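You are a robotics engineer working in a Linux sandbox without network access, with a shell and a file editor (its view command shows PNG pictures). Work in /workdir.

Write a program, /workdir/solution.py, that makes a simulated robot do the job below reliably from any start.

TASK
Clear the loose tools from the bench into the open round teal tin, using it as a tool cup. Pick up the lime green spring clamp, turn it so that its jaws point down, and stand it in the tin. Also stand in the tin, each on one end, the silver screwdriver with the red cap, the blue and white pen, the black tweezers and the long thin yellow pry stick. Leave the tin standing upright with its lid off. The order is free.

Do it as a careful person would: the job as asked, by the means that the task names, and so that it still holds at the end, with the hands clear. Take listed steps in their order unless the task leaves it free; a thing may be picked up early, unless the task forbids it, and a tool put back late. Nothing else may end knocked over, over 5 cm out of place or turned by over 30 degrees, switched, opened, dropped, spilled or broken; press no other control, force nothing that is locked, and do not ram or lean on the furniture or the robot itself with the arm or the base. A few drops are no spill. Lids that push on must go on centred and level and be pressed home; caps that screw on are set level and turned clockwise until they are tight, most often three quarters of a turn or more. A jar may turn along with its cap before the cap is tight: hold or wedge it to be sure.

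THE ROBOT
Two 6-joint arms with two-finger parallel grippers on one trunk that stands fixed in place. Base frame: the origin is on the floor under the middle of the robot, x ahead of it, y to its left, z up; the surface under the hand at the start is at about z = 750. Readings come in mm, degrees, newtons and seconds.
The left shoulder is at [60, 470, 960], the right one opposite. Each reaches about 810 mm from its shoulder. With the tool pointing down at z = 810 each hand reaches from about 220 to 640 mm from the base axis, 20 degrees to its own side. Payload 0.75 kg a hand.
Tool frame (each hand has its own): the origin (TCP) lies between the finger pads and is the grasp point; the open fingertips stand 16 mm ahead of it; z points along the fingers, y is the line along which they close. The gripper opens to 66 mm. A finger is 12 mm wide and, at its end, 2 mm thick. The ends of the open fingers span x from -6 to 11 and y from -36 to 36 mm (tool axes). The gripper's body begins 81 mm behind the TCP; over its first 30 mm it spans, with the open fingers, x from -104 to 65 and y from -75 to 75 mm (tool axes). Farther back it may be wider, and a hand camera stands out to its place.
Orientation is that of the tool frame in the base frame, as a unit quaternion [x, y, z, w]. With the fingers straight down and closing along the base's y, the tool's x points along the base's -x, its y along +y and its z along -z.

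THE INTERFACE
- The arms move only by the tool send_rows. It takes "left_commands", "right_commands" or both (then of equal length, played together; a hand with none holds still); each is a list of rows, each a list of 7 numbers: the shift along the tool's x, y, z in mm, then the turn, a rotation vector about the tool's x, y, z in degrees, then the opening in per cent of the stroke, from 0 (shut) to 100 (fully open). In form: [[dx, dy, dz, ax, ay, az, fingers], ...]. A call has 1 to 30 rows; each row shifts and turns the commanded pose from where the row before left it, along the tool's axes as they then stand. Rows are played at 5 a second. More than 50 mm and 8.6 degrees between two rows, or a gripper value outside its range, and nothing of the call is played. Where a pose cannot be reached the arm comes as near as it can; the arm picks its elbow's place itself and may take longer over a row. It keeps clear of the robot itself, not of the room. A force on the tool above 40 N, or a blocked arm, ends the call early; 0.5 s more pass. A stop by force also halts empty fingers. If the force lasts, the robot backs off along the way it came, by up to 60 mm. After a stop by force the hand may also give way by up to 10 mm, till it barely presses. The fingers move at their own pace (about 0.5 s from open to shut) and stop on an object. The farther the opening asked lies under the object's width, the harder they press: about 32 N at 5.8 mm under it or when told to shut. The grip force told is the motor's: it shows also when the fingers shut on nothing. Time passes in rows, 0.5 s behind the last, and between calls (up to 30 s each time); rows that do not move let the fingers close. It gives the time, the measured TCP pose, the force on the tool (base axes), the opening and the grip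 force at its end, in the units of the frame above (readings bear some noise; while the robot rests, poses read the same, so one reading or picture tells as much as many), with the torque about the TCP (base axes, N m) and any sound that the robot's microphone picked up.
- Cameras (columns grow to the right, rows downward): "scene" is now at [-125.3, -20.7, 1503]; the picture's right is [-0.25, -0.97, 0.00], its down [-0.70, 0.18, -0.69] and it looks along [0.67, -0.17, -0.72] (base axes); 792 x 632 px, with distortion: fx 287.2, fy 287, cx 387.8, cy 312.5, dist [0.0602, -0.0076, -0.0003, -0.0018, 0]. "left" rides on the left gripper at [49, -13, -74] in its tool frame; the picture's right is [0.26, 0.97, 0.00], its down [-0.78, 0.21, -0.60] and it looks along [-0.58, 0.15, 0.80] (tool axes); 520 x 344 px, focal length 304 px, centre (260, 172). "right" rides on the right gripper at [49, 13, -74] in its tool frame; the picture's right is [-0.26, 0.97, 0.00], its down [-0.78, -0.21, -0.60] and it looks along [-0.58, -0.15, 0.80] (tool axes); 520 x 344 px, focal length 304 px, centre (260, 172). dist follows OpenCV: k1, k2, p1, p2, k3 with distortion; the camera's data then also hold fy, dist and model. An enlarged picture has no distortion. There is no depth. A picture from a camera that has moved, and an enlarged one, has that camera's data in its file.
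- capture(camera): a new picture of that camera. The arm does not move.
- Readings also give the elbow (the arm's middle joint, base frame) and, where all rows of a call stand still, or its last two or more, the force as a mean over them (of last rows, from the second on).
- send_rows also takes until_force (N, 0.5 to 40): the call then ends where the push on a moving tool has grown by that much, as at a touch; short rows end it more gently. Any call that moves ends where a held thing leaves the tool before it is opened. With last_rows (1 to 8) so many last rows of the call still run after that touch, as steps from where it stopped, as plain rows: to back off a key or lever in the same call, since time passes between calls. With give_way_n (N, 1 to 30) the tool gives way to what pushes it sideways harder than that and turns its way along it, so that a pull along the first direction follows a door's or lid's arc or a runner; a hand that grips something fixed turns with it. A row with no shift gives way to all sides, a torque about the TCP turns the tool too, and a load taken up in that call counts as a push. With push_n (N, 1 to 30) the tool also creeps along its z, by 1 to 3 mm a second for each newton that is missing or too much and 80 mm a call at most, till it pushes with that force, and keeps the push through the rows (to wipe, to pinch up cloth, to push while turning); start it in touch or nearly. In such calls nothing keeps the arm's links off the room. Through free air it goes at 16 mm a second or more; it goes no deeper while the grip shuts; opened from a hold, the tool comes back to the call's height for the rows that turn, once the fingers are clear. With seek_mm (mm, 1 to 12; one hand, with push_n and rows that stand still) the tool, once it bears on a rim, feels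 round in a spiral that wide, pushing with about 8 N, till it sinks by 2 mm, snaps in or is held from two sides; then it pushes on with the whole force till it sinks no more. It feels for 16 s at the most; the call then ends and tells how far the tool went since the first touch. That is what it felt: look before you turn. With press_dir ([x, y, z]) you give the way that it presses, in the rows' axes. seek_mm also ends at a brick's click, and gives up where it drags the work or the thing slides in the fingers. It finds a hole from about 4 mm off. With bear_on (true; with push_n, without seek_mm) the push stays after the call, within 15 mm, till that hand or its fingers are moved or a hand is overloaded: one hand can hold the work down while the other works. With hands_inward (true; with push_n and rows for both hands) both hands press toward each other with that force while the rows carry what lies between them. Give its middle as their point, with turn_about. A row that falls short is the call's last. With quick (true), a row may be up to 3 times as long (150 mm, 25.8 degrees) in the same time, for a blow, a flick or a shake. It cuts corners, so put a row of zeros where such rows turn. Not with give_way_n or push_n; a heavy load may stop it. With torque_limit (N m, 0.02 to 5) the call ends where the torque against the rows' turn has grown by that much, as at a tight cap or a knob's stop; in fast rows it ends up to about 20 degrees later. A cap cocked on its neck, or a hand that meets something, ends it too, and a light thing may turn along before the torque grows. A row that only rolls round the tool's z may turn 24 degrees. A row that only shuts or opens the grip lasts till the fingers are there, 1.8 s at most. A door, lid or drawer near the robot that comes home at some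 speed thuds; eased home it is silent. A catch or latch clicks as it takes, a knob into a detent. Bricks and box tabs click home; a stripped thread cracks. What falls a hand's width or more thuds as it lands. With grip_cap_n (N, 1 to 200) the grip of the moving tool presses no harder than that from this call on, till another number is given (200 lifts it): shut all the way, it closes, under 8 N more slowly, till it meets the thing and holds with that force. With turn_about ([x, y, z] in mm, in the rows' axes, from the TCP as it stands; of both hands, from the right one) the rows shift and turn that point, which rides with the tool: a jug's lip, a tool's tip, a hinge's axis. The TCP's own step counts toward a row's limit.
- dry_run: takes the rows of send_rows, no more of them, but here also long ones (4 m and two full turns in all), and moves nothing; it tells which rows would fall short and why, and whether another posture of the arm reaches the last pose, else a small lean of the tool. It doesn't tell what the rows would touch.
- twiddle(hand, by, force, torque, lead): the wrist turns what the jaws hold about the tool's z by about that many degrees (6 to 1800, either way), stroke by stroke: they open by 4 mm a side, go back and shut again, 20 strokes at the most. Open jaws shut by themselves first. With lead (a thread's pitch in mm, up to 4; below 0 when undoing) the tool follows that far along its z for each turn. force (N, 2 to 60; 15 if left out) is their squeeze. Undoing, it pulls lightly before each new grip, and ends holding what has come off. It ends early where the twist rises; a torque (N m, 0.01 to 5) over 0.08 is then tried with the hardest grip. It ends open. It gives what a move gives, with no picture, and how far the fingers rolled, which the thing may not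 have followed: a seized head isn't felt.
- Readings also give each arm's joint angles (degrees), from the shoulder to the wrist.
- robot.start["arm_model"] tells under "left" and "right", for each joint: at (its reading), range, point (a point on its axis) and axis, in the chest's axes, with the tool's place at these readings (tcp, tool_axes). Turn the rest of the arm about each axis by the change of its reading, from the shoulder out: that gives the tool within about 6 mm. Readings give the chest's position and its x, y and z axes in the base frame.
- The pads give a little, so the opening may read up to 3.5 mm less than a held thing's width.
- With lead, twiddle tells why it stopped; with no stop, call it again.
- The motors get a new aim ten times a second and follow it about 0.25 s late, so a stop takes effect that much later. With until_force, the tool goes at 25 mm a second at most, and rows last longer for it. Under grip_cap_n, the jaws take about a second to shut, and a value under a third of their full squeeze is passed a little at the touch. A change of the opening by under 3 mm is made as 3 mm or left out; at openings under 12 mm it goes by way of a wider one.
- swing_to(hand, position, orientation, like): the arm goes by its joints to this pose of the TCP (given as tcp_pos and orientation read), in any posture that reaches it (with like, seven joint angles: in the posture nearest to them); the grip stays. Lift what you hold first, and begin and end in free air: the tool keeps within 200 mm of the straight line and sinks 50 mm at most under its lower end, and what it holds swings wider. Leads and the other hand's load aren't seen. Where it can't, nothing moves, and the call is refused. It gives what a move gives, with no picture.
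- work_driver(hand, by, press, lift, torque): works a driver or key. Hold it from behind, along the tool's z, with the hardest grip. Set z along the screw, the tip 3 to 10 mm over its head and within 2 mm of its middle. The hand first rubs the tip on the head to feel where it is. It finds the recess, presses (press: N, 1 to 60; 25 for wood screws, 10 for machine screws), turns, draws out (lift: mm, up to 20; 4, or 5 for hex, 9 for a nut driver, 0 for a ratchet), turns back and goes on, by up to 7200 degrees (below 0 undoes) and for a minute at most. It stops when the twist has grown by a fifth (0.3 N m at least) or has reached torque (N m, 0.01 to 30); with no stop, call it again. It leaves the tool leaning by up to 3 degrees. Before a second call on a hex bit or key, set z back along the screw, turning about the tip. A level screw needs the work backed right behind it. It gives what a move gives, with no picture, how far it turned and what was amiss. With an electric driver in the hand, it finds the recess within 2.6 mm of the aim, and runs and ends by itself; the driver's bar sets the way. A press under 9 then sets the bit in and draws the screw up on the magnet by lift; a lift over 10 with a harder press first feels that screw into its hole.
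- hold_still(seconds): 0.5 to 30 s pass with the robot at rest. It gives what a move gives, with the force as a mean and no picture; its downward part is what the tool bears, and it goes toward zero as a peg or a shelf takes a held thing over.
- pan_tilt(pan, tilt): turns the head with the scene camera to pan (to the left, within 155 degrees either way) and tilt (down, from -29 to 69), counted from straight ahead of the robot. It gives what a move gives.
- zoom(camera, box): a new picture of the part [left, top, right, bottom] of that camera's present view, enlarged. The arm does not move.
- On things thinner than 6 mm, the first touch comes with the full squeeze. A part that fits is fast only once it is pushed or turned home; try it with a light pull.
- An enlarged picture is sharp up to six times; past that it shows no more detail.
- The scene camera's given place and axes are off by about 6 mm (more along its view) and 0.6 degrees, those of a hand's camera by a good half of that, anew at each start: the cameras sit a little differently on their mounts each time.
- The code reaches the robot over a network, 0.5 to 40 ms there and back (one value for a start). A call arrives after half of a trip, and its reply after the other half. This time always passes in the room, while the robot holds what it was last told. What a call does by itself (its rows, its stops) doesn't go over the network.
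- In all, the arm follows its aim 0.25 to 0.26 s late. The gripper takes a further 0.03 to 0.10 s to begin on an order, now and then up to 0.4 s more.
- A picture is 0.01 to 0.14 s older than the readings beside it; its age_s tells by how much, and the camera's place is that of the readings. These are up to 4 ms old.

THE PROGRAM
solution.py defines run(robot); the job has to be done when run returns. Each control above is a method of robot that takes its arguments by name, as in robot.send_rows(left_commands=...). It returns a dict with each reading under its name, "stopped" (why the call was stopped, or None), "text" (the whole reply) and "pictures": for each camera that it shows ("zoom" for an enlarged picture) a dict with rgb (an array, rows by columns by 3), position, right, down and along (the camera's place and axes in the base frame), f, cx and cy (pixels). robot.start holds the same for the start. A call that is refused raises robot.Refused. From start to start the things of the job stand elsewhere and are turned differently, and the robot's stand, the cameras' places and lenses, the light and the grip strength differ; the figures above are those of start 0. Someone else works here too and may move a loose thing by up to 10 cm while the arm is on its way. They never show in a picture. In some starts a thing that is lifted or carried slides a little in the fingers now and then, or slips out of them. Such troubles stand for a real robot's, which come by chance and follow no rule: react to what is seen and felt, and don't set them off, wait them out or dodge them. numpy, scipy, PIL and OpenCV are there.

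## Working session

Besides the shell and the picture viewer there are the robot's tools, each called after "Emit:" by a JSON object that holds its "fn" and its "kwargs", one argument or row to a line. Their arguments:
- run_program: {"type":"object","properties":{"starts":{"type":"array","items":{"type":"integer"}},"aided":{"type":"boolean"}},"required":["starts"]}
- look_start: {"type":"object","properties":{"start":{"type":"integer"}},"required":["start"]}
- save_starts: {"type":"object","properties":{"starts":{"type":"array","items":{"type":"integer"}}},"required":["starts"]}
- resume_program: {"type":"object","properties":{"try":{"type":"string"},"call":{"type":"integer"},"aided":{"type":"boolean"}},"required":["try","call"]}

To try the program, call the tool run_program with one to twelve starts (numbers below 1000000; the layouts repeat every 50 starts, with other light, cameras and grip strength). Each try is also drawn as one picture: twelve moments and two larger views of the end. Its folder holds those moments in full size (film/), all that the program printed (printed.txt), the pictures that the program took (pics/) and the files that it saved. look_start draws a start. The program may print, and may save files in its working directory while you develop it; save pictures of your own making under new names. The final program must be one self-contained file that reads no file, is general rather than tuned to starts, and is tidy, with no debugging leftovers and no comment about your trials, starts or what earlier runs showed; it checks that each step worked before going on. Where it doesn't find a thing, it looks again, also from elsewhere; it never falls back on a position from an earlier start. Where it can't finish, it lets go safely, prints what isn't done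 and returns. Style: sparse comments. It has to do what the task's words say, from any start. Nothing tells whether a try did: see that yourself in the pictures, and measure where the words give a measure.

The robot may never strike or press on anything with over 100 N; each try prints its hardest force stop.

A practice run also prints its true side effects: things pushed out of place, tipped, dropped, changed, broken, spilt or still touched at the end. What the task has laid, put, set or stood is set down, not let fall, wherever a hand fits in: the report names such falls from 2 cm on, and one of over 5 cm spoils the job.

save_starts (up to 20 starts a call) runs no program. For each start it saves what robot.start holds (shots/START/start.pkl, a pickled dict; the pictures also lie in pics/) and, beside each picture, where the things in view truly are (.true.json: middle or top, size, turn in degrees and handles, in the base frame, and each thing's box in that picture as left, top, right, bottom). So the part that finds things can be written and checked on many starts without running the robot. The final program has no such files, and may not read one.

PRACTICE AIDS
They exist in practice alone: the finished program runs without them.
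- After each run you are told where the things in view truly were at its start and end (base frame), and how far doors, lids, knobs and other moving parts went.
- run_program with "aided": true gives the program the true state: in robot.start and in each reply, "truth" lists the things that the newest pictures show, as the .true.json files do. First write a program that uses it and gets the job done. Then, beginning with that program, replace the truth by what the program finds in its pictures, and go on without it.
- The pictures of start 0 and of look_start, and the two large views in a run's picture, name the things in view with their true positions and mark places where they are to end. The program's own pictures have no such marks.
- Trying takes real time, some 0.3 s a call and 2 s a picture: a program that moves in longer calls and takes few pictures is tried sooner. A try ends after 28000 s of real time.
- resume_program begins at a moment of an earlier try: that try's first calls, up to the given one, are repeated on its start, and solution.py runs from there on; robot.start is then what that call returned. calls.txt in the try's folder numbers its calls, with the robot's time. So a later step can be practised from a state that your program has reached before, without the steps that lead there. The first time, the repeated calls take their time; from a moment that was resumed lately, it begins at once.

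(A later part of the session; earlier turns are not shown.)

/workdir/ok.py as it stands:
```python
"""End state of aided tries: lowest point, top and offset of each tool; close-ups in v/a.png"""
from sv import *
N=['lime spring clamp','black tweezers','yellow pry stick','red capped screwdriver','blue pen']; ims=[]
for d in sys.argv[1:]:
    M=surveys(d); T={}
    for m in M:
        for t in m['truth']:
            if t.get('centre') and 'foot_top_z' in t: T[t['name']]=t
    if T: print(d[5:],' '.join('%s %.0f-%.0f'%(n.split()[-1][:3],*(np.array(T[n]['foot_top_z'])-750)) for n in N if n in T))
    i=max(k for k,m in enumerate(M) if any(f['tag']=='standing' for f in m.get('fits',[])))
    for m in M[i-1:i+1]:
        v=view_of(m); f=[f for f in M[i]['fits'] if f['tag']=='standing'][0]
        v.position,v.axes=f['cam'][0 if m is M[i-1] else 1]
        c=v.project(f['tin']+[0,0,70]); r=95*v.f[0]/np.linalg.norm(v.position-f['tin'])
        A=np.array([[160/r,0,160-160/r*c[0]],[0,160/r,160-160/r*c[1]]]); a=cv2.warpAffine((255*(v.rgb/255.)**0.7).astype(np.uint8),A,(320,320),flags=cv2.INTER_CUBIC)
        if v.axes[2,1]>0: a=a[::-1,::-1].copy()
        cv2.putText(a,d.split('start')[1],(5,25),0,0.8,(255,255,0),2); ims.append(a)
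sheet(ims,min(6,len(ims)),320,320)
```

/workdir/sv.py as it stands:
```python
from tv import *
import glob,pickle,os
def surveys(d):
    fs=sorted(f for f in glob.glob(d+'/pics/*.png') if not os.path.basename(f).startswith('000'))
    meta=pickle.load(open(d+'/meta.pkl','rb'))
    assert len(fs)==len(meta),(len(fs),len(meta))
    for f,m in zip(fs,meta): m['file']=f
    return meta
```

Emit:
{"fn": "run_program", "kwargs": {
  "starts": [121,126,127,128,129,130,131,132,133,167]
}}

```text
start 121: the program ran to its end; ended at 671 s after 565 calls; force stops 0; side effects: none; picture: runs/037_start121/film.png
truly, at the start (base frame, mm): lime spring clamp middle [535.0, -30.0, 755.0], turned -81.0 degrees; red capped screwdriver middle [358.0, -6.0, 754.0], turned 177.0 degrees; blue pen middle [465.0, -261.0, 755.0], turned 116.0 degrees; black tweezers middle [421.0, 129.0, 754.0], turned -47.0 degrees; yellow pry stick middle [336.0, 271.0, 752.0], turned 91.0 degrees; teal tin middle [353.0, -68.0, 781.0], turned -68.0 degrees; black tweezers leg middle [417.0, 126.0, 754.0], turned to -0.0 degrees (shut 0.0, open 4.0); red capped screwdriver swivel middle [294.0, -3.0, 754.0], turned to 0.0 degrees (shut 0.0, open 360.0); teal tin lid middle [500.0, 280.0, 755.0], turned -90.0 degrees; clamp arm middle [519.0, -33.0, 755.0], turned to -0.0 degrees (shut 0.0, open 28.0); heat dial middle [603.0, 64.0, 779.0], turned to 0.0 degrees (shut 0.0, open 180.0); glue brush middle [570.0, -162.0, 754.0], turned -90.0 degrees; heating plate switch middle [613.0, 210.0, 782.0], turned to -9.0 degrees (shut -9.0, open 9.0); test button middle [595.0, -75.0, 773.0], slid to -0.0 (shut 0.0, open 2.0); logic board middle [585.0, -260.0, 751.0], turned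 -86.0 degrees; shielded earpiece speaker middle [597.0, 280.0, 754.0], turned -88.0 degrees
truly, at the end (base frame, mm): lime spring clamp middle [365.0, -70.0, 787.0], turned 92.0 degrees; teal tin top [358.0, -74.0, 754.0], turned -73.0 degrees; red capped screwdriver middle [344.0, -84.0, 804.0], turned -97.0 degrees; blue pen middle [367.0, -96.0, 817.0], turned 126.0 degrees; black tweezers middle [355.0, -84.0, 798.0], turned 83.0 degrees; yellow pry stick middle [378.0, -85.0, 809.0], turned -156.0 degrees; small glue cap middle [375.0, 579.0, 751.0], turned -90.0 degrees; squeezed glue tube middle [448.0, 544.0, 757.0], turned -90.0 degrees; pink pick middle [542.0, 570.0, 761.0], turned -28.0 degrees; right white box middle [542.0, 581.0, 778.0], turned -93.0 degrees; white film scrap middle [471.0, 690.0, 763.0], turned -60.0 degrees; removed phone display middle [574.0, 619.0, 807.0], turned -128.0 degrees; large foam tray middle [471.0, 698.0, 761.0], turned -95.0 degrees; purple pick case middle [562.0, 558.0, 758.0], turned -93.0 degrees; white tablet frame middle [461.0, 703.0, 753.0], turned -96.0 degrees; white film scrap middle [496.0, 689.0, 763.0], turned -62.0 degrees
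truly, parts that move: black tweezers leg turns from 0 (shut) to 4 (open) degrees: -0 at the start, -0 to 3.9 on the way, -0 at the end; red capped screwdriver swivel turns from 0 (shut) to 360 (open) degrees: 0 at the start, -99 to 47.1 on the way, -97.8 at the end; clamp arm turns from 0 (shut) to 28 (open) degrees: -0 at the start, -0 to 28 on the way, -0 at the end; heat dial turns from 0 (shut) to 180 (open) degrees: 0 at the start, 0 to 0 on the way, 0 at the end; heating plate switch turns from -9 (shut) to 9 (open) degrees: -9 at the start, -9 to -9 on the way, -9 at the end; test button slides from 0 (shut) to 2 (open) mm: -0 at the start, -0 to -0 on the way, -0 at the end; curing button slides from 0 (shut) to 2 (open) mm: -0 at the start, -0 to -0 on the way, -0 at the end; cleaner lid turns from 0 (shut) to 105 (open) degrees: -0 at the start, -0 to -0 on the way, -0 at the end

start 126: the program ran to its end; ended at 458 s after 407 calls; force stops 0; side effects: none; picture: runs/037_start126/film.png
truly, at the start (base frame, mm): lime spring clamp middle [515.0, -105.0, 755.0], turned -106.0 degrees; teal tin top [424.0, 48.0, 754.0], turned 52.0 degrees; red capped screwdriver middle [346.0, -62.0, 755.0], turned 88.0 degrees; blue pen middle [459.0, -286.0, 755.0], turned 80.0 degrees; black tweezers middle [402.0, 138.0, 754.0], turned -170.0 degrees; yellow pry stick middle [378.0, 252.0, 752.0], turned -164.0 degrees; teal tin middle [424.0, 48.0, 781.0], turned 52.0 degrees; black tweezers leg middle [402.0, 142.0, 754.0], turned to -0.0 degrees (shut 0.0, open 4.0); red capped screwdriver swivel middle [349.0, 3.0, 755.0], turned to -0.0 degrees (shut 0.0, open 360.0); clamp arm middle [500.0, -100.0, 755.0], turned to -0.0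 degrees (shut 0.0, open 28.0); glue brush middle [570.0, -162.0, 754.0], turned -90.0 degrees; logic board middle [585.0, -260.0, 751.0], turned -86.0 degrees; test button middle [595.0, -75.0, 773.0], slid to -0.0 (shut 0.0, open 2.0); teal tin lid middle [500.0, 280.0, 755.0], turned -90.0 degrees; heat dial middle [603.0, 64.0, 779.0], turned to 0.0 degrees (shut 0.0, open 180.0); logic board middle [585.0, -335.0, 751.0], turned -95.0 degrees
truly, at the end (base frame, mm): lime spring clamp middle [415.0, 60.0, 792.0], turned 77.0 degrees; teal tin top [424.0, 48.0, 754.0], turned 52.0 degrees; red capped screwdriver middle [437.0, 43.0, 803.0], turned 16.0 degrees; blue pen middle [442.0, 36.0, 815.0], turned -162.0 degrees; black tweezers middle [433.0, 52.0, 802.0], turned -163.0 degrees; yellow pry stick middle [412.0, 33.0, 806.0], turned 93.0 degrees; small glue cap middle [375.0, 579.0, 751.0], turned -90.0 degrees; squeezed glue tube middle [448.0, 544.0, 757.0], turned -90.0 degrees; right white box middle [542.0, 581.0, 778.0], turned -93.0 degrees; pink pick middle [542.0, 570.0, 761.0], turned -28.0 degrees; white film scrap middle [471.0, 690.0, 763.0], turned -60.0 degrees; removed phone display middle [574.0, 619.0, 807.0], turned -128.0 degrees; large foam tray middle [471.0, 698.0, 761.0], turned -95.0 degrees; purple pick case middle [562.0, 558.0, 758.0], turned -93.0 degrees; white tablet frame middle [461.0, 703.0, 753.0], turned -96.0 degrees; white film scrap middle [496.0, 689.0, 763.0], turned -62.0 degrees
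truly, parts that move: black tweezers leg turns from 0 (shut) to 4 (open) degrees: -0 at the start, -0 to 3.9 on the way, -0 at the end; red capped screwdriver swivel turns from 0 (shut) to 360 (open) degrees: -0 at the start, -9.8 to 2.4 on the way, -9.8 at the end; clamp arm turns from 0 (shut) to 28 (open) degrees: -0 at the start, -0 to 28 on the way, -0 at the end; test button slides from 0 (shut) to 2 (open) mm: -0 at the start, -0 to -0 on the way, -0 at the end; heat dial turns from 0 (shut) to 180 (open) degrees: 0 at the start, 0 to 0 on the way, 0 at the end; curing button slides from 0 (shut) to 2 (open) mm: -0 at the start, -0 to -0 on the way, -0 at the end; heating plate switch turns from -9 (shut) to 9 (open) degrees: -9 at the start, -9 to -9 on the way, -9 at the end; cleaner start button slides from 0 (shut) to 2 (open) mm: -0 at the start, -0 to -0 on the way, -0 at the end

start 127: the program ran to its end; ended at 457 s after 401 calls; force stops 0; side effects: none; picture: runs/037_start127/film.png
truly, at the start (base frame, mm): lime spring clamp middle [368.0, -5.0, 755.0], turned 53.0 degrees; teal tin top [478.0, -115.0, 754.0], turned -119.0 degrees; red capped screwdriver middle [321.0, 112.0, 755.0], turned 89.0 degrees; blue pen middle [404.0, -291.0, 755.0], turned 76.0 degrees; black tweezers middle [468.0, 99.0, 754.0], turned -137.0 degrees; yellow pry stick middle [363.0, 234.0, 752.0], turned -136.0 degrees; red capped screwdriver swivel middle [322.0, 177.0, 755.0], turned to -0.0 degrees (shut 0.0, open 360.0); black tweezers leg middle [465.0, 103.0, 754.0], turned to -0.0 degrees (shut 0.0, open 4.0); clamp arm middle [381.0, -14.0, 755.0], turned to -0.0 degrees (shut 0.0, open 28.0); teal tin middle [478.0, -115.0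, 781.0], turned -119.0 degrees; teal tin lid middle [500.0, 280.0, 755.0], turned -90.0 degrees; heat dial middle [603.0, 64.0, 779.0], turned to 0.0 degrees (shut 0.0, open 180.0); heating plate switch middle [613.0, 210.0, 782.0], turned to -9.0 degrees (shut -9.0, open 9.0); glue brush middle [570.0, -162.0, 754.0], turned -90.0 degrees; test button middle [595.0, -75.0, 773.0], slid to -0.0 (shut 0.0, open 2.0); shielded earpiece speaker middle [597.0, 280.0, 754.0], turned -88.0 degrees
truly, at the end (base frame, mm): lime spring clamp middle [471.0, -104.0, 792.0], turned 63.0 degrees; teal tin top [475.0, -118.0, 754.0], turned -119.0 degrees; red capped screwdriver middle [488.0, -127.0, 803.0], turned 7.0 degrees; blue pen middle [489.0, -135.0, 820.0], turned -159.0 degrees; black tweezers middle [483.0, -119.0, 800.0], turned 5.0 degrees; yellow pry stick middle [484.0, -113.0, 807.0], turned -179.0 degrees; small glue cap middle [375.0, 579.0, 751.0], turned -90.0 degrees; squeezed glue tube middle [448.0, 544.0, 757.0], turned -90.0 degrees; pink pick middle [542.0, 570.0, 761.0], turned -28.0 degrees; right white box middle [542.0, 581.0, 778.0], turned -93.0 degrees; white film scrap middle [471.0, 690.0, 763.0], turned -60.0 degrees; removed phone display middle [574.0, 619.0, 807.0], turned -128.0 degrees; large foam tray middle [471.0, 698.0, 761.0], turned -95.0 degrees; purple pick case middle [562.0, 558.0, 758.0], turned -93.0 degrees; white tablet frame middle [461.0, 703.0, 753.0], turned -96.0 degrees; white film scrap middle [496.0, 689.0, 763.0], turned -62.0 degrees
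truly, parts that move: red capped screwdriver swivel turns from 0 (shut) to 360 (open) degrees: -0 at the start, -0.4 to 32.5 on the way, 32.5 at the end; black tweezers leg turns from 0 (shut) to 4 (open) degrees: -0 at the start, -0 to 3.9 on the way, -0 at the end; clamp arm turns from 0 (shut) to 28 (open) degrees: -0 at the start, -0 to 28 on the way, -0 at the end; heat dial turns from 0 (shut) to 180 (open) degrees: 0 at the start, 0 to 0 on the way, 0 at the end; heating plate switch turns from -9 (shut) to 9 (open) degrees: -9 at the start, -9 to -9 on the way, -9 at the end; test button slides from 0 (shut) to 2 (open) mm: -0 at the start, -0 to -0 on the way, -0 at the end; curing button slides from 0 (shut) to 2 (open) mm: -0 at the start, -0 to -0 on the way, -0 at the end; cleaner lid turns from 0 (shut) to 105 (open) degrees: -0 at the start, -0 to -0 on the way, -0 at the end

start 128: the program ran to its end; ended at 462 s after 404 calls; force stops 1, the hardest at 40 N; side effects: none; picture: runs/037_start128/film.png
truly, at the start (base frame, mm): lime spring clamp middle [362.0, -125.0, 755.0], turned 87.0 degrees; teal tin top [511.0, 49.0, 754.0], turned -74.0 degrees; red capped screwdriver middle [387.0, 8.0, 755.0], turned -40.0 degrees; blue pen middle [546.0, -116.0, 755.0], turned -80.0 degrees; black tweezers middle [571.0, 168.0, 754.0], turned 12.0 degrees; yellow pry stick middle [416.0, 221.0, 752.0], turned -131.0 degrees; clamp arm middle [378.0, -125.0, 755.0], turned to -0.0 degrees (shut 0.0, open 28.0); teal tin middle [511.0, 49.0, 781.0], turned -74.0 degrees; red capped screwdriver swivel middle [437.0, -34.0, 755.0], turned to -0.0 degrees (shut 0.0, open 360.0); teal tin lid middle [550.0, 280.0, 755.0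], turned -90.0 degrees; black tweezers leg middle [571.0, 164.0, 754.0], turned to -0.0 degrees (shut 0.0, open 4.0); heating plate switch middle [663.0, 210.0, 782.0], turned to -9.0 degrees (shut -9.0, open 9.0); shielded earpiece speaker middle [647.0, 280.0, 754.0], turned -88.0 degrees; heat dial middle [653.0, 64.0, 779.0], turned to 0.0 degrees (shut 0.0, open 180.0); clear mixed flex bag middle [673.0, 282.0, 754.0]; slim earpiece speaker middle [675.0, 281.0, 753.0], turned -91.0 degrees
truly, at the end (base frame, mm): lime spring clamp middle [522.0, 41.0, 792.0], turned -77.0 degrees; teal tin top [511.0, 48.0, 754.0], turned -73.0 degrees; red capped screwdriver middle [527.0, 61.0, 808.0], turned -21.0 degrees; blue pen middle [495.0, 61.0, 812.0], turned -81.0 degrees; black tweezers middle [521.0, 48.0, 798.0], turned 167.0 degrees; yellow pry stick middle [528.0, 55.0, 804.0], turned -16.0 degrees; small glue cap middle [425.0, 579.0, 751.0], turned -90.0 degrees; squeezed glue tube middle [498.0, 544.0, 757.0], turned -90.0 degrees; pink pick middle [592.0, 570.0, 761.0], turned -28.0 degrees; right white box middle [592.0, 581.0, 778.0], turned -93.0 degrees; large foam tray middle [521.0, 698.0, 761.0], turned -95.0 degrees; white tablet frame middle [511.0, 703.0, 753.0], turned -96.0 degrees; removed phone display middle [624.0, 619.0, 807.0], turned -128.0 degrees; purple pick case middle [612.0, 558.0, 758.0], turned -93.0 degrees; teal tin lid middle [550.0, 280.0, 755.0], turned -90.0 degrees; blue test board middle [623.0, 444.0, 757.0], turned -45.0 degrees
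truly, parts that move: clamp arm turns from 0 (shut) to 28 (open) degrees: -0 at the start, -0 to 28 on the way, -0 at the end; red capped screwdriver swivel turns from 0 (shut) to 360 (open) degrees: -0 at the start, -15 to 2 on the way, -15 at the end; black tweezers leg turns from 0 (shut) to 4 (open) degrees: -0 at the start, -0 to 3.9 on the way, -0 at the end; heating plate switch turns from -9 (shut) to 9 (open) degrees: -9 at the start, -9 to -9 on the way, -9 at the end; heat dial turns from 0 (shut) to 180 (open) degrees: 0 at the start, 0 to 0 on the way, 0 at the end; test button slides from 0 (shut) to 2 (open) mm: -0 at the start, -0 to -0 on the way, -0 at the end; curing button slides from 0 (shut) to 2 (open) mm: -0 at the start, -0 to -0 on the way, -0 at the end

start 129: the program ran to its end; ended at 457 s after 397 calls; force stops 0; side effects: none; picture: runs/037_start129/film.png
truly, at the start (base frame, mm): lime spring clamp middle [440.0, 121.0, 755.0], turned 22.0 degrees; teal tin top [436.0, 51.0, 754.0], turned 90.0 degrees; red capped screwdriver middle [521.0, 176.0, 755.0], turned -169.0 degrees; blue pen middle [492.0, -100.0, 755.0], turned 160.0 degrees; black tweezers middle [483.0, 324.0, 754.0], turned -76.0 degrees; yellow pry stick middle [398.0, 376.0, 752.0], turned 120.0 degrees; teal tin middle [436.0, 51.0, 781.0], turned 90.0 degrees; clamp arm middle [446.0, 106.0, 755.0], turned to -0.0 degrees (shut 0.0, open 28.0); red capped screwdriver swivel middle [457.0, 163.0, 755.0], turned to -0.0 degrees (shut 0.0, open 360.0); black tweezers leg middle [479.0, 324.0, 754.0], turned to -0.0 degrees (shut 0.0, open 4.0); teal tin lid middle [550.0, 380.0, 755.0], turned -90.0 degrees; glue brush middle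 [620.0, -62.0, 754.0], turned -90.0 degrees; test button middle [645.0, 25.0, 773.0], slid to -0.0 (shut 0.0, open 2.0); logic board middle [635.0, -160.0, 751.0], turned -86.0 degrees; heating plate switch middle [663.0, 310.0, 782.0], turned to -9.0 degrees (shut -9.0, open 9.0); speaker tester middle [675.0, 55.0, 763.0], turned -90.0 degrees
truly, at the end (base frame, mm): lime spring clamp middle [441.0, 39.0, 792.0], turned -93.0 degrees; teal tin top [431.0, 50.0, 754.0], turned 89.0 degrees; red capped screwdriver middle [423.0, 63.0, 803.0], turned 79.0 degrees; blue pen middle [454.0, 55.0, 820.0], turned -45.0 degrees; black tweezers middle [441.0, 47.0, 798.0], turned 152.0 degrees; yellow pry stick middle [450.0, 51.0, 805.0], turned 149.0 degrees; squeezed glue tube middle [498.0, 644.0, 757.0], turned -90.0 degrees; teal tin lid middle [550.0, 380.0, 755.0], turned -90.0 degrees; blue test board middle [623.0, 544.0, 757.0], turned -45.0 degrees; pink pick middle [592.0, 670.0, 761.0], turned -28.0 degrees; curing button middle [670.0, -440.0, 813.0], slid to -0.0 (shut 0.0, open 2.0); right white box middle [592.0, 681.0, 778.0], turned -93.0 degrees; red capped screwdriver swivel middle [430.0, 100.0, 856.0], turned to -78.7 degrees (shut 0.0, open 360.0); shielded earpiece speaker middle [647.0, 380.0, 754.0], turned -88.0 degrees; removed phone display middle [624.0, 719.0, 807.0], turned -128.0 degrees; white film scrap middle [522.0, 790.0, 763.0], turned -60.0 degrees
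truly, parts that move: clamp arm turns from 0 (shut) to 28 (open) degrees: -0 at the start, -0 to 28 on the way, -0 at the end; red capped screwdriver swivel turns from 0 (shut) to 360 (open) degrees: -0 at the start, -78.7 to 0.1 on the way, -78.7 at the end; black tweezers leg turns from 0 (shut) to 4 (open) degrees: -0 at the start, -0 to 3.9 on the way, -0 at the end; test button slides from 0 (shut) to 2 (open) mm: -0 at the start, -0 to -0 on the way, -0 at the end; heating plate switch turns from -9 (shut) to 9 (open) degrees: -9 at the start, -9 to -9 on the way, -9 at the end; curing button slides from 0 (shut) to 2 (open) mm: -0 at the start, -0 to -0 on the way, -0 at the end; heat dial turns from 0 (shut) to 180 (open) degrees: 0 at the start, 0 to 0 on the way, 0 at the end

start 130: the program ran to its end; ended at 441 s after 368 calls; force stops 0; side effects: none; picture: runs/037_start130/film.png
truly, at the start (base frame, mm): lime spring clamp middle [559.0, -9.0, 755.0], turned -7.0 degrees; teal tin top [487.0, 85.0, 754.0], turned 47.0 degrees; red capped screwdriver middle [397.0, 129.0, 755.0], turned -88.0 degrees; blue pen middle [378.0, -37.0, 755.0], turned 65.0 degrees; black tweezers middle [510.0, 279.0, 754.0], turned 161.0 degrees; yellow pry stick middle [396.0, 335.0, 752.0], turned -116.0 degrees; black tweezers leg middle [512.0, 283.0, 754.0], turned to -0.0 degrees (shut 0.0, open 4.0); teal tin lid middle [550.0, 380.0, 755.0], turned -90.0 degrees; teal tin middle [487.0, 85.0, 781.0], turned 47.0 degrees; heating plate switch middle [663.0, 310.0, 782.0], turned to -9.0 degrees (shut -9.0, open 9.0); shielded earpiece speaker middle [647.0, 380.0, 754.0], turned -88.0 degrees; heat dial middle [653.0, 164.0,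 779.0], turned to 0.0 degrees (shut 0.0, open 180.0); clear mixed flex bag middle [673.0, 382.0, 754.0]; slim earpiece speaker middle [675.0, 381.0, 753.0], turned -91.0 degrees; charging port middle [696.0, 382.0, 754.0], turned 91.0 degrees; curing button middle [670.0, -440.0, 813.0], slid to -0.0 (shut 0.0, open 2.0)
truly, at the end (base frame, mm): lime spring clamp middle [478.0, 97.0, 792.0], turned 77.0 degrees; teal tin top [487.0, 85.0, 754.0], turned 46.0 degrees; red capped screwdriver middle [486.0, 70.0, 803.0], turned -48.0 degrees; blue pen middle [508.0, 80.0, 816.0], turned -137.0 degrees; black tweezers middle [499.0, 87.0, 798.0], turned 19.0 degrees; yellow pry stick middle [491.0, 85.0, 810.0], turned 71.0 degrees; squeezed glue tube middle [498.0, 644.0, 757.0], turned -90.0 degrees; teal tin lid middle [550.0, 380.0, 755.0], turned -90.0 degrees; blue test board middle [623.0, 544.0, 757.0], turned -45.0 degrees; pink pick middle [592.0, 670.0, 761.0], turned -28.0 degrees; curing button middle [670.0, -440.0, 813.0], slid to -0.0 (shut 0.0, open 2.0); right white box middle [592.0, 681.0, 778.0], turned -93.0 degrees; shielded earpiece speaker middle [647.0, 380.0, 754.0], turned -88.0 degrees; removed phone display middle [624.0, 719.0, 807.0], turned -128.0 degrees
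truly, parts that move: black tweezers leg turns from 0 (shut) to 4 (open) degrees: -0 at the start, -0 to 3.9 on the way, -0 at the end; heating plate switch turns from -9 (shut) to 9 (open) degrees: -9 at the start, -9 to -9 on the way, -9 at the end; heat dial turns from 0 (shut) to 180 (open) degrees: 0 at the start, 0 to 0 on the way, 0 at the end; curing button slides from 0 (shut) to 2 (open) mm: -0 at the start, -0 to -0 on the way, -0 at the end; clamp arm turns from 0 (shut) to 28 (open) degrees: -0 at the start, -0 to 28 on the way, -0 at the end; test button slides from 0 (shut) to 2 (open) mm: -0 at the start, -0 to -0 on the way, -0 at the end; red capped screwdriver swivel turns from 0 (shut) to 360 (open) degrees: -0 at the start, -0 to 7.1 on the way, 7.1 at the end; cleaner start button slides from 0 (shut) to 2 (open) mm: -0 at the start, -0 to -0 on the way, -0 at the end

start 131: the program ran to its end; ended at 533 s after 450 calls; force stops 0; side effects: none; picture: runs/037_start131/film.png
truly, at the start (base frame, mm): lime spring clamp middle [405.0, 29.0, 755.0], turned 8.0 degrees; teal tin top [562.0, 107.0, 754.0], turned 101.0 degrees; red capped screwdriver middle [389.0, 161.0, 755.0], turned -105.0 degrees; blue pen middle [457.0, -109.0, 755.0], turned -141.0 degrees; black tweezers middle [499.0, 240.0, 754.0], turned 9.0 degrees; yellow pry stick middle [408.0, 416.0, 752.0], turned -64.0 degrees; black tweezers leg middle [499.0, 236.0, 754.0], turned to -0.0 degrees (shut 0.0, open 4.0); teal tin lid middle [550.0, 380.0, 755.0], turned -90.0 degrees; red capped screwdriver swivel middle [373.0, 99.0, 755.0], turned to -0.0 degrees (shut 0.0, open 360.0); clamp arm middle [407.0, 13.0, 755.0], turned to -0.0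 degrees (shut 0.0, open 28.0); teal tin middle [562.0, 107.0, 781.0], turned 101.0 degrees; heating plate switch middle [663.0, 310.0, 782.0], turned to -9.0 degrees (shut -9.0, open 9.0); heat dial middle [653.0, 164.0, 779.0], turned to 0.0 degrees (shut 0.0, open 180.0); shielded earpiece speaker middle [647.0, 380.0, 754.0], turned -88.0 degrees; clear mixed flex bag middle [673.0, 382.0, 754.0]; slim earpiece speaker middle [675.0, 381.0, 753.0], turned -91.0 degrees
truly, at the end (base frame, mm): lime spring clamp middle [573.0, 96.0, 792.0], turned -84.0 degrees; teal tin top [562.0, 106.0, 754.0], turned 102.0 degrees; red capped screwdriver middle [576.0, 113.0, 804.0], turned -20.0 degrees; blue pen middle [545.0, 119.0, 811.0], turned -80.0 degrees; black tweezers middle [572.0, 103.0, 798.0], turned 164.0 degrees; yellow pry stick middle [571.0, 106.0, 807.0], turned -14.0 degrees; squeezed glue tube middle [498.0, 644.0, 757.0], turned -90.0 degrees; teal tin lid middle [550.0, 380.0, 755.0], turned -90.0 degrees; blue test board middle [623.0, 544.0, 757.0], turned -44.0 degrees; pink pick middle [592.0, 670.0, 761.0], turned -28.0 degrees; curing button middle [670.0, -440.0, 813.0], slid to -0.0 (shut 0.0, open 2.0); right white box middle [592.0, 682.0, 778.0], turned -93.0 degrees; shielded earpiece speaker middle [647.0, 380.0, 754.0], turned -88.0 degrees; removed phone display middle [624.0, 719.0, 807.0], turned -128.0 degrees; white film scrap middle [521.0, 790.0, 763.0], turned -60.0 degrees
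truly, parts that move: black tweezers leg turns from 0 (shut) to 4 (open) degrees: -0 at the start, -0 to 3.9 on the way, -0 at the end; red capped screwdriver swivel turns from 0 (shut) to 360 (open) degrees: -0 at the start, -0 to 17.7 on the way, 17.7 at the end; clamp arm turns from 0 (shut) to 28 (open) degrees: -0 at the start, -0 to 28 on the way, -0 at the end; heating plate switch turns from -9 (shut) to 9 (open) degrees: -9 at the start, -9 to -9 on the way, -9 at the end; heat dial turns from 0 (shut) to 180 (open) degrees: 0 at the start, 0 to 0 on the way, 0 at the end; curing button slides from 0 (shut) to 2 (open) mm: -0 at the start, -0 to -0 on the way, -0 at the end; test button slides from 0 (shut) to 2 (open) mm: -0 at the start, -0 to -0 on the way, -0 at the end

start 132: the program ran to its end; ended at 567 s after 488 calls; force stops 0; side effects: none; picture: runs/037_start132/film.png
truly, at the start (base frame, mm): lime spring clamp middle [575.0, -192.0, 755.0], turned 109.0 degrees; teal tin top [590.0, 105.0, 754.0], turned 146.0 degrees; red capped screwdriver middle [450.0, -52.0, 755.0], turned 2.0 degrees; blue pen middle [402.0, -121.0, 755.0], turned 36.0 degrees; black tweezers middle [515.0, 113.0, 754.0], turned -88.0 degrees; yellow pry stick middle [414.0, 287.0, 752.0], turned -177.0 degrees; red capped screwdriver swivel middle [515.0, -50.0, 755.0], turned to -0.0 degrees (shut 0.0, open 360.0); black tweezers leg middle [511.0, 113.0, 754.0], turned to -0.0 degrees (shut 0.0, open 4.0); teal tin lid middle [550.0, 280.0, 755.0], turned -90.0 degrees; teal tin middle [590.0, 105.0, 781.0], turned 146.0 degrees; clamp arm middle [590.0, -186.0, 755.0], turned to -0.0 degrees (shut 0.0, open 28.0); glue brush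 middle [620.0, -162.0, 754.0], turned -90.0 degrees; heating plate switch middle [663.0, 210.0, 782.0], turned to -9.0 degrees (shut -9.0, open 9.0); test button middle [645.0, -75.0, 773.0], slid to -0.0 (shut 0.0, open 2.0); shielded earpiece speaker middle [647.0, 280.0, 754.0], turned -88.0 degrees; heat dial middle [653.0, 64.0, 779.0], turned to 0.0 degrees (shut 0.0, open 180.0)
truly, at the end (base frame, mm): lime spring clamp middle [602.0, 95.0, 792.0], turned -72.0 degrees; teal tin top [590.0, 105.0, 754.0], turned 146.0 degrees; red capped screwdriver middle [602.0, 113.0, 803.0], turned -7.0 degrees; blue pen middle [606.0, 120.0, 816.0], turned 167.0 degrees; black tweezers middle [599.0, 103.0, 798.0], turned 175.0 degrees; yellow pry stick middle [598.0, 99.0, 808.0], turned 179.0 degrees; small glue cap middle [425.0, 579.0, 751.0], turned -90.0 degrees; squeezed glue tube middle [498.0, 544.0, 757.0], turned -90.0 degrees; pink pick middle [592.0, 570.0, 761.0], turned -28.0 degrees; right white box middle [592.0, 582.0, 778.0], turned -93.0 degrees; large foam tray middle [521.0, 699.0, 761.0], turned -95.0 degrees; white tablet frame middle [511.0, 703.0, 753.0], turned -96.0 degrees; removed phone display middle [624.0, 619.0, 807.0], turned -128.0 degrees; purple pick case middle [612.0, 558.0, 758.0], turned -93.0 degrees; teal tin lid middle [550.0, 280.0, 755.0], turned -90.0 degrees; blue test board middle [623.0, 444.0, 757.0], turned -44.0 degrees
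truly, parts that move: red capped screwdriver swivel turns from 0 (shut) to 360 (open) degrees: -0 at the start, -0.3 to 10.2 on the way, 10.2 at the end; black tweezers leg turns from 0 (shut) to 4 (open) degrees: -0 at the start, -0 to 3.9 on the way, 0 at the end; clamp arm turns from 0 (shut) to 28 (open) degrees: -0 at the start, -0 to 28 on the way, -0 at the end; heating plate switch turns from -9 (shut) to 9 (open) degrees: -9 at the start, -9 to -9 on the way, -9 at the end; test button slides from 0 (shut) to 2 (open) mm: -0 at the start, -0 to -0 on the way, -0 at the end; heat dial turns from 0 (shut) to 180 (open) degrees: 0 at the start, 0 to 0 on the way, 0 at the end; curing button slides from 0 (shut) to 2 (open) mm: -0 at the start, -0 to -0 on the way, -0 at the end

start 133: the program ran to its end; ended at 471 s after 396 calls; force stops 0; side effects: none; picture: runs/037_start133/film.png
truly, at the start (base frame, mm): lime spring clamp middle [456.0, -23.0, 755.0], turned -67.0 degrees; teal tin top [437.0, 149.0, 754.0], turned -63.0 degrees; red capped screwdriver middle [330.0, 193.0, 755.0], turned 106.0 degrees; blue pen middle [361.0, -99.0, 755.0], turned 172.0 degrees; black tweezers middle [530.0, 270.0, 754.0], turned -50.0 degrees; yellow pry stick middle [342.0, 337.0, 752.0], turned 152.0 degrees; clamp arm middle [441.0, -29.0, 755.0], turned to -0.0 degrees (shut 0.0, open 28.0); teal tin middle [437.0, 149.0, 781.0], turned -63.0 degrees; red capped screwdriver swivel middle [312.0, 255.0, 755.0], turned to -0.0 degrees (shut 0.0, open 360.0); glue brush middle [570.0, -62.0, 754.0], turned -90.0 degrees; test button middle [595.0, 25.0, 773.0], slid to -0.0 (shut 0.0, open 2.0); logic board middle [585.0, -160.0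, 751.0], turned -86.0 degrees; speaker tester middle [625.0, 55.0, 763.0], turned -90.0 degrees; black tweezers leg middle [526.0, 268.0, 754.0], turned to -0.0 degrees (shut 0.0, open 4.0); teal tin lid middle [500.0, 380.0, 755.0], turned -90.0 degrees; charging pad middle [645.0, -68.0, 755.0], turned -90.0 degrees
truly, at the end (base frame, mm): lime spring clamp middle [452.0, 136.0, 792.0], turned -96.0 degrees; teal tin top [444.0, 149.0, 754.0], turned -75.0 degrees; red capped screwdriver middle [462.0, 152.0, 804.0], turned -42.0 degrees; blue pen middle [454.0, 150.0, 815.0], turned 137.0 degrees; black tweezers middle [452.0, 143.0, 798.0], turned 152.0 degrees; yellow pry stick middle [452.0, 144.0, 808.0], turned 148.0 degrees; teal tin lid middle [500.0, 380.0, 755.0], turned -90.0 degrees; squeezed glue tube middle [448.0, 644.0, 757.0], turned -90.0 degrees; curing button middle [620.0, -440.0, 813.0], slid to -0.0 (shut 0.0, open 2.0); blue test board middle [573.0, 544.0, 757.0], turned -45.0 degrees; right white box middle [542.0, 681.0, 778.0], turned -93.0 degrees; shielded earpiece speaker middle [597.0, 380.0, 754.0], turned -88.0 degrees; removed phone display middle [574.0, 719.0, 807.0], turned -128.0 degrees; glue pot lid middle [588.0, -303.0, 766.0], turned -90.0 degrees; slim earpiece speaker middle [625.0, 381.0, 753.0], turned -91.0 degrees; ultraviolet glue pot middle [588.0, -303.0, 759.0], turned -90.0 degrees
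truly, parts that move: clamp arm turns from 0 (shut) to 28 (open) degrees: -0 at the start, -0 to 28 on the way, -0 at the end; red capped screwdriver swivel turns from 0 (shut) to 360 (open) degrees: -0 at the start, -0 to 1.3 on the way, 0.6 at the end; test button slides from 0 (shut) to 2 (open) mm: -0 at the start, -0 to -0 on the way, -0 at the end; black tweezers leg turns from 0 (shut) to 4 (open) degrees: -0 at the start, -0 to 3.9 on the way, -0 at the end; curing button slides from 0 (shut) to 2 (open) mm: -0 at the start, -0 to -0 on the way, -0 at the end; heat dial turns from 0 (shut) to 180 (open) degrees: 0 at the start, 0 to 0 on the way, 0 at the end; heating plate switch turns from -9 (shut) to 9 (open) degrees: -9 at the start, -9 to -9 on the way, -9 at the end

start 167: the program ran to its end; ended at 497 s after 420 calls; force stops 0; side effects: none; picture: runs/037_start167/film.png
truly, at the start (base frame, mm): lime spring clamp middle [447.0, -181.0, 755.0], turned 0.0 degrees; teal tin top [429.0, 47.0, 754.0], turned -102.0 degrees; red capped screwdriver middle [357.0, 27.0, 755.0], turned 89.0 degrees; blue pen middle [426.0, -115.0, 755.0], turned -158.0 degrees; black tweezers middle [506.0, 186.0, 754.0], turned 148.0 degrees; yellow pry stick middle [418.0, 118.0, 752.0], turned 178.0 degrees; clamp arm middle [447.0, -198.0, 755.0], turned to -0.0 degrees (shut 0.0, open 28.0); black tweezers leg middle [508.0, 190.0, 754.0], turned to -0.0 degrees (shut 0.0, open 4.0); teal tin lid middle [500.0, 330.0, 755.0], turned -90.0 degrees; heating plate switch middle [613.0, 260.0, 782.0], turned to -9.0 degrees (shut -9.0, open 9.0); teal tin middle [429.0, 47.0, 781.0], turned -102.0 degrees; glue brush middle [570.0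, -112.0, 754.0], turned -90.0 degrees; heat dial middle [603.0, 114.0, 779.0], turned to 0.0 degrees (shut 0.0, open 180.0); shielded earpiece speaker middle [597.0, 330.0, 754.0], turned -88.0 degrees; logic board middle [585.0, -210.0, 751.0], turned -86.0 degrees; clear mixed flex bag middle [623.0, 332.0, 754.0]
truly, at the end (base frame, mm): lime spring clamp middle [418.0, 58.0, 793.0], turned 83.0 degrees; teal tin top [429.0, 48.0, 754.0], turned -100.0 degrees; red capped screwdriver middle [411.0, 53.0, 805.0], turned 113.0 degrees; blue pen middle [438.0, 44.0, 822.0], turned 123.0 degrees; black tweezers middle [441.0, 54.0, 800.0], turned 31.0 degrees; yellow pry stick middle [439.0, 35.0, 804.0], turned -24.0 degrees; squeezed glue tube middle [448.0, 594.0, 757.0], turned -90.0 degrees; teal tin lid middle [500.0, 330.0, 755.0], turned -90.0 degrees; pink pick middle [542.0, 620.0, 761.0], turned -28.0 degrees; right white box middle [542.0, 631.0, 778.0], turned -93.0 degrees; blue test board middle [573.0, 494.0, 757.0], turned -45.0 degrees; curing button middle [620.0, -490.0, 813.0], slid to -0.0 (shut 0.0, open 2.0); removed phone display middle [574.0, 669.0, 807.0], turned -128.0 degrees; white film scrap middle [472.0, 740.0, 763.0], turned -60.0 degrees; large foam tray middle [471.0, 748.0, 761.0], turned -95.0 degrees; white film scrap middle [496.0, 739.0, 763.0], turned -62.0 degrees
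truly, parts that move: clamp arm turns from 0 (shut) to 28 (open) degrees: -0 at the start, -0 to 28 on the way, -0 at the end; black tweezers leg turns from 0 (shut) to 4 (open) degrees: -0 at the start, -0 to 3.9 on the way, -0 at the end; heating plate switch turns from -9 (shut) to 9 (open) degrees: -9 at the start, -9 to -9 on the way, -9 at the end; heat dial turns from 0 (shut) to 180 (open) degrees: 0 at the start, 0 to 0 on the way, 0 at the end; test button slides from 0 (shut) to 2 (open) mm: -0 at the start, -0 to -0 on the way, -0 at the end; cleaner lid turns from 0 (shut) to 105 (open) degrees: -0 at the start, -0 to -0 on the way, -0 at the end; curing button slides from 0 (shut) to 2 (open) mm: -0 at the start, -0 to -0 on the way, -0 at the end; cleaner start button slides from 0 (shut) to 2 (open) mm: -0 at the start, -0 to -0 on the way, -0 at the end
```

```bash
cd /workdir && python ev.py runs/037_start* | cut -c1-420; python ok.py runs/037_start*; n=$(grep " STOP" runs/037_start128/log.txt | awk '{print $1}'); awk -v n=$n '$1>=n-9 && $1<=n+3' runs/037_start128/trace.txt | cut -c1-150
```

```text
037_start121 relay claR <6:tight right 161.38 5.49 5.49> <9:near 0.09> <9:tight right 3.00 3.00 136.68> relay claR <13:tight right 142.59 3.00 3.00> claR z7 relay scrR <141:tight right -4.93 -4.93 36.90> tweL z-6 relay tweR <256:tight right 7.63 7.63 37.00> tweR z3 stiL z4 scrR z6 penR z5 t=671
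037_start126 claR z8 tweL z1 stiL z-0 relay scrR scrR z4 penR z5 t=458
037_start127 relay claR claR z8 tweR z6 stiL z4 scrL z2 penR z6 t=457
037_start128 claL <<27:STOP (left hand): the force on the tool passed its limit>> z6 tweL z1 <156:resync> stiL z4 scrR z9 relay penR penL z3 t=462
037_start129 relay claL relay claL claL z8 tweL z1 stiL z5 scrL z9 penR z3 t=457
037_start130 relay claR claR <85:nofeel> z8 tweL z3 stiL z1 scrL z9 penR z3 t=440
037_start131 relay claL relay claL claL z8 tweL z2 stiL z1 scrL z-0 relay penR penL z4 t=532
037_start132 relay claR claL z8 tweL z2 stiL z4 relay scrR scrL <332:held 0.16> <336:held 0.19> z3 relay penR penL <446:held 0.26> z2 <483:scr 0.07> t=566
037_start133 relay claR <46:resync> claL z7 tweL z4 stiL z4 scrL z3 penR z4 t=470
037_start167 claR claR z8 relay stiL tweL z1 stiL z-2 scrL z-9 penR <371:scr 0.07> z1 <415:scr 0.06> t=497
 18 l feel<pick      p [373.7 -86.3 766.3] cmd-p [-4.1 -0.8 -5.2] F [-2.6 5.9 4.9] w 52.0/52 g 0 q [ 57  62  47  16  54 137]
 19 l feel<pick      p [373.1 -87.3 765.1] cmd-p [-4.2 0.3 -6.0] F [3.6 -4.4 4.7] w 52.0/52 g 0 q [ 57  62  48  16  53 137]
 20 l feel<pick      p [373.0 -87.1 763.1] cmd-p [-4.7 0.6 -6.0] F [4.4 -4.3 5.0] w 52.0/52 g 0 q [ 57  62  48  16  53 137]
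 21 l feel<pick      p [372.3 -86.5 761.3] cmd-p [-4.4 0.4 -6.2] F [10.6 -13.4 7.3] w 51.7/52 g 0 q [ 57  62  48  16  53 137]
 22 l feel<pick      p [372.4 -86.5 761.3] cmd-p [-4.7 0.5 -8.2] F [10.0 -14.3 10.0] w 51.5/52 g 0 q [ 57  62  48  16  52 137]
 23 l grip<pick      p [372.3 -86.5 761.3] cmd-p [-4.6 0.5 -5.2] F [-3.2 5.2 7.2] w 51.5/52 g 0 q [ 57  62  49  16  52 137]
 24 l grip<pick      p [368.6 -86.8 761.3] cmd-p [-0.9 0.8 -5.2] F [7.7 -10.3 9.3] w 41.6/38 g 12 q [ 57  62  49  16  53 136]
 25 l line<feel      p [368.4 -86.8 761.2] cmd-p [-0.7 0.9 -7.2] F [9.0 -12.4 10.5] w 41.3/38 g 11 q [ 57  61  49  16  52 136]
 26 l feel<pick      p [368.4 -86.8 761.2] cmd-p [0.9 1.2 -9.2] F [-7.3 9.7 11.4] w 41.1/38 g 10 q [ 57  61  49  16  52 136]
 27 l feel<pick      p [368.2 -86.9 761.4] cmd-p [2.7 1.5 -11.4] F [-2.4 4.8 0.8] w 41.3/38 g 1 q [ 57  61  49  16  52 136]
 28 l grip<pick      p [366.8 -87.2 761.5] cmd-p [1.4 0.3 2.9] F [-6.4 8.0 -1.2] w 38.5/38 g 1 q [ 57  62  49  16  53 136]
 29 l grip<pick      p [366.4 -87.9 761.8] cmd-p [1.8 1.0 2.6] F [5.7 -8.9 0.0] w 13.0/0 g 33 q [ 57  61  49  16  53 136]
 30 l line<pick      p [367.2 -87.5 813.6] cmd-p [2.5 -4.7 22.7] F [3.2 -6.2 -8.4] w 13.0/0 g 33 q [ 57  56  49  15  57 138]
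```

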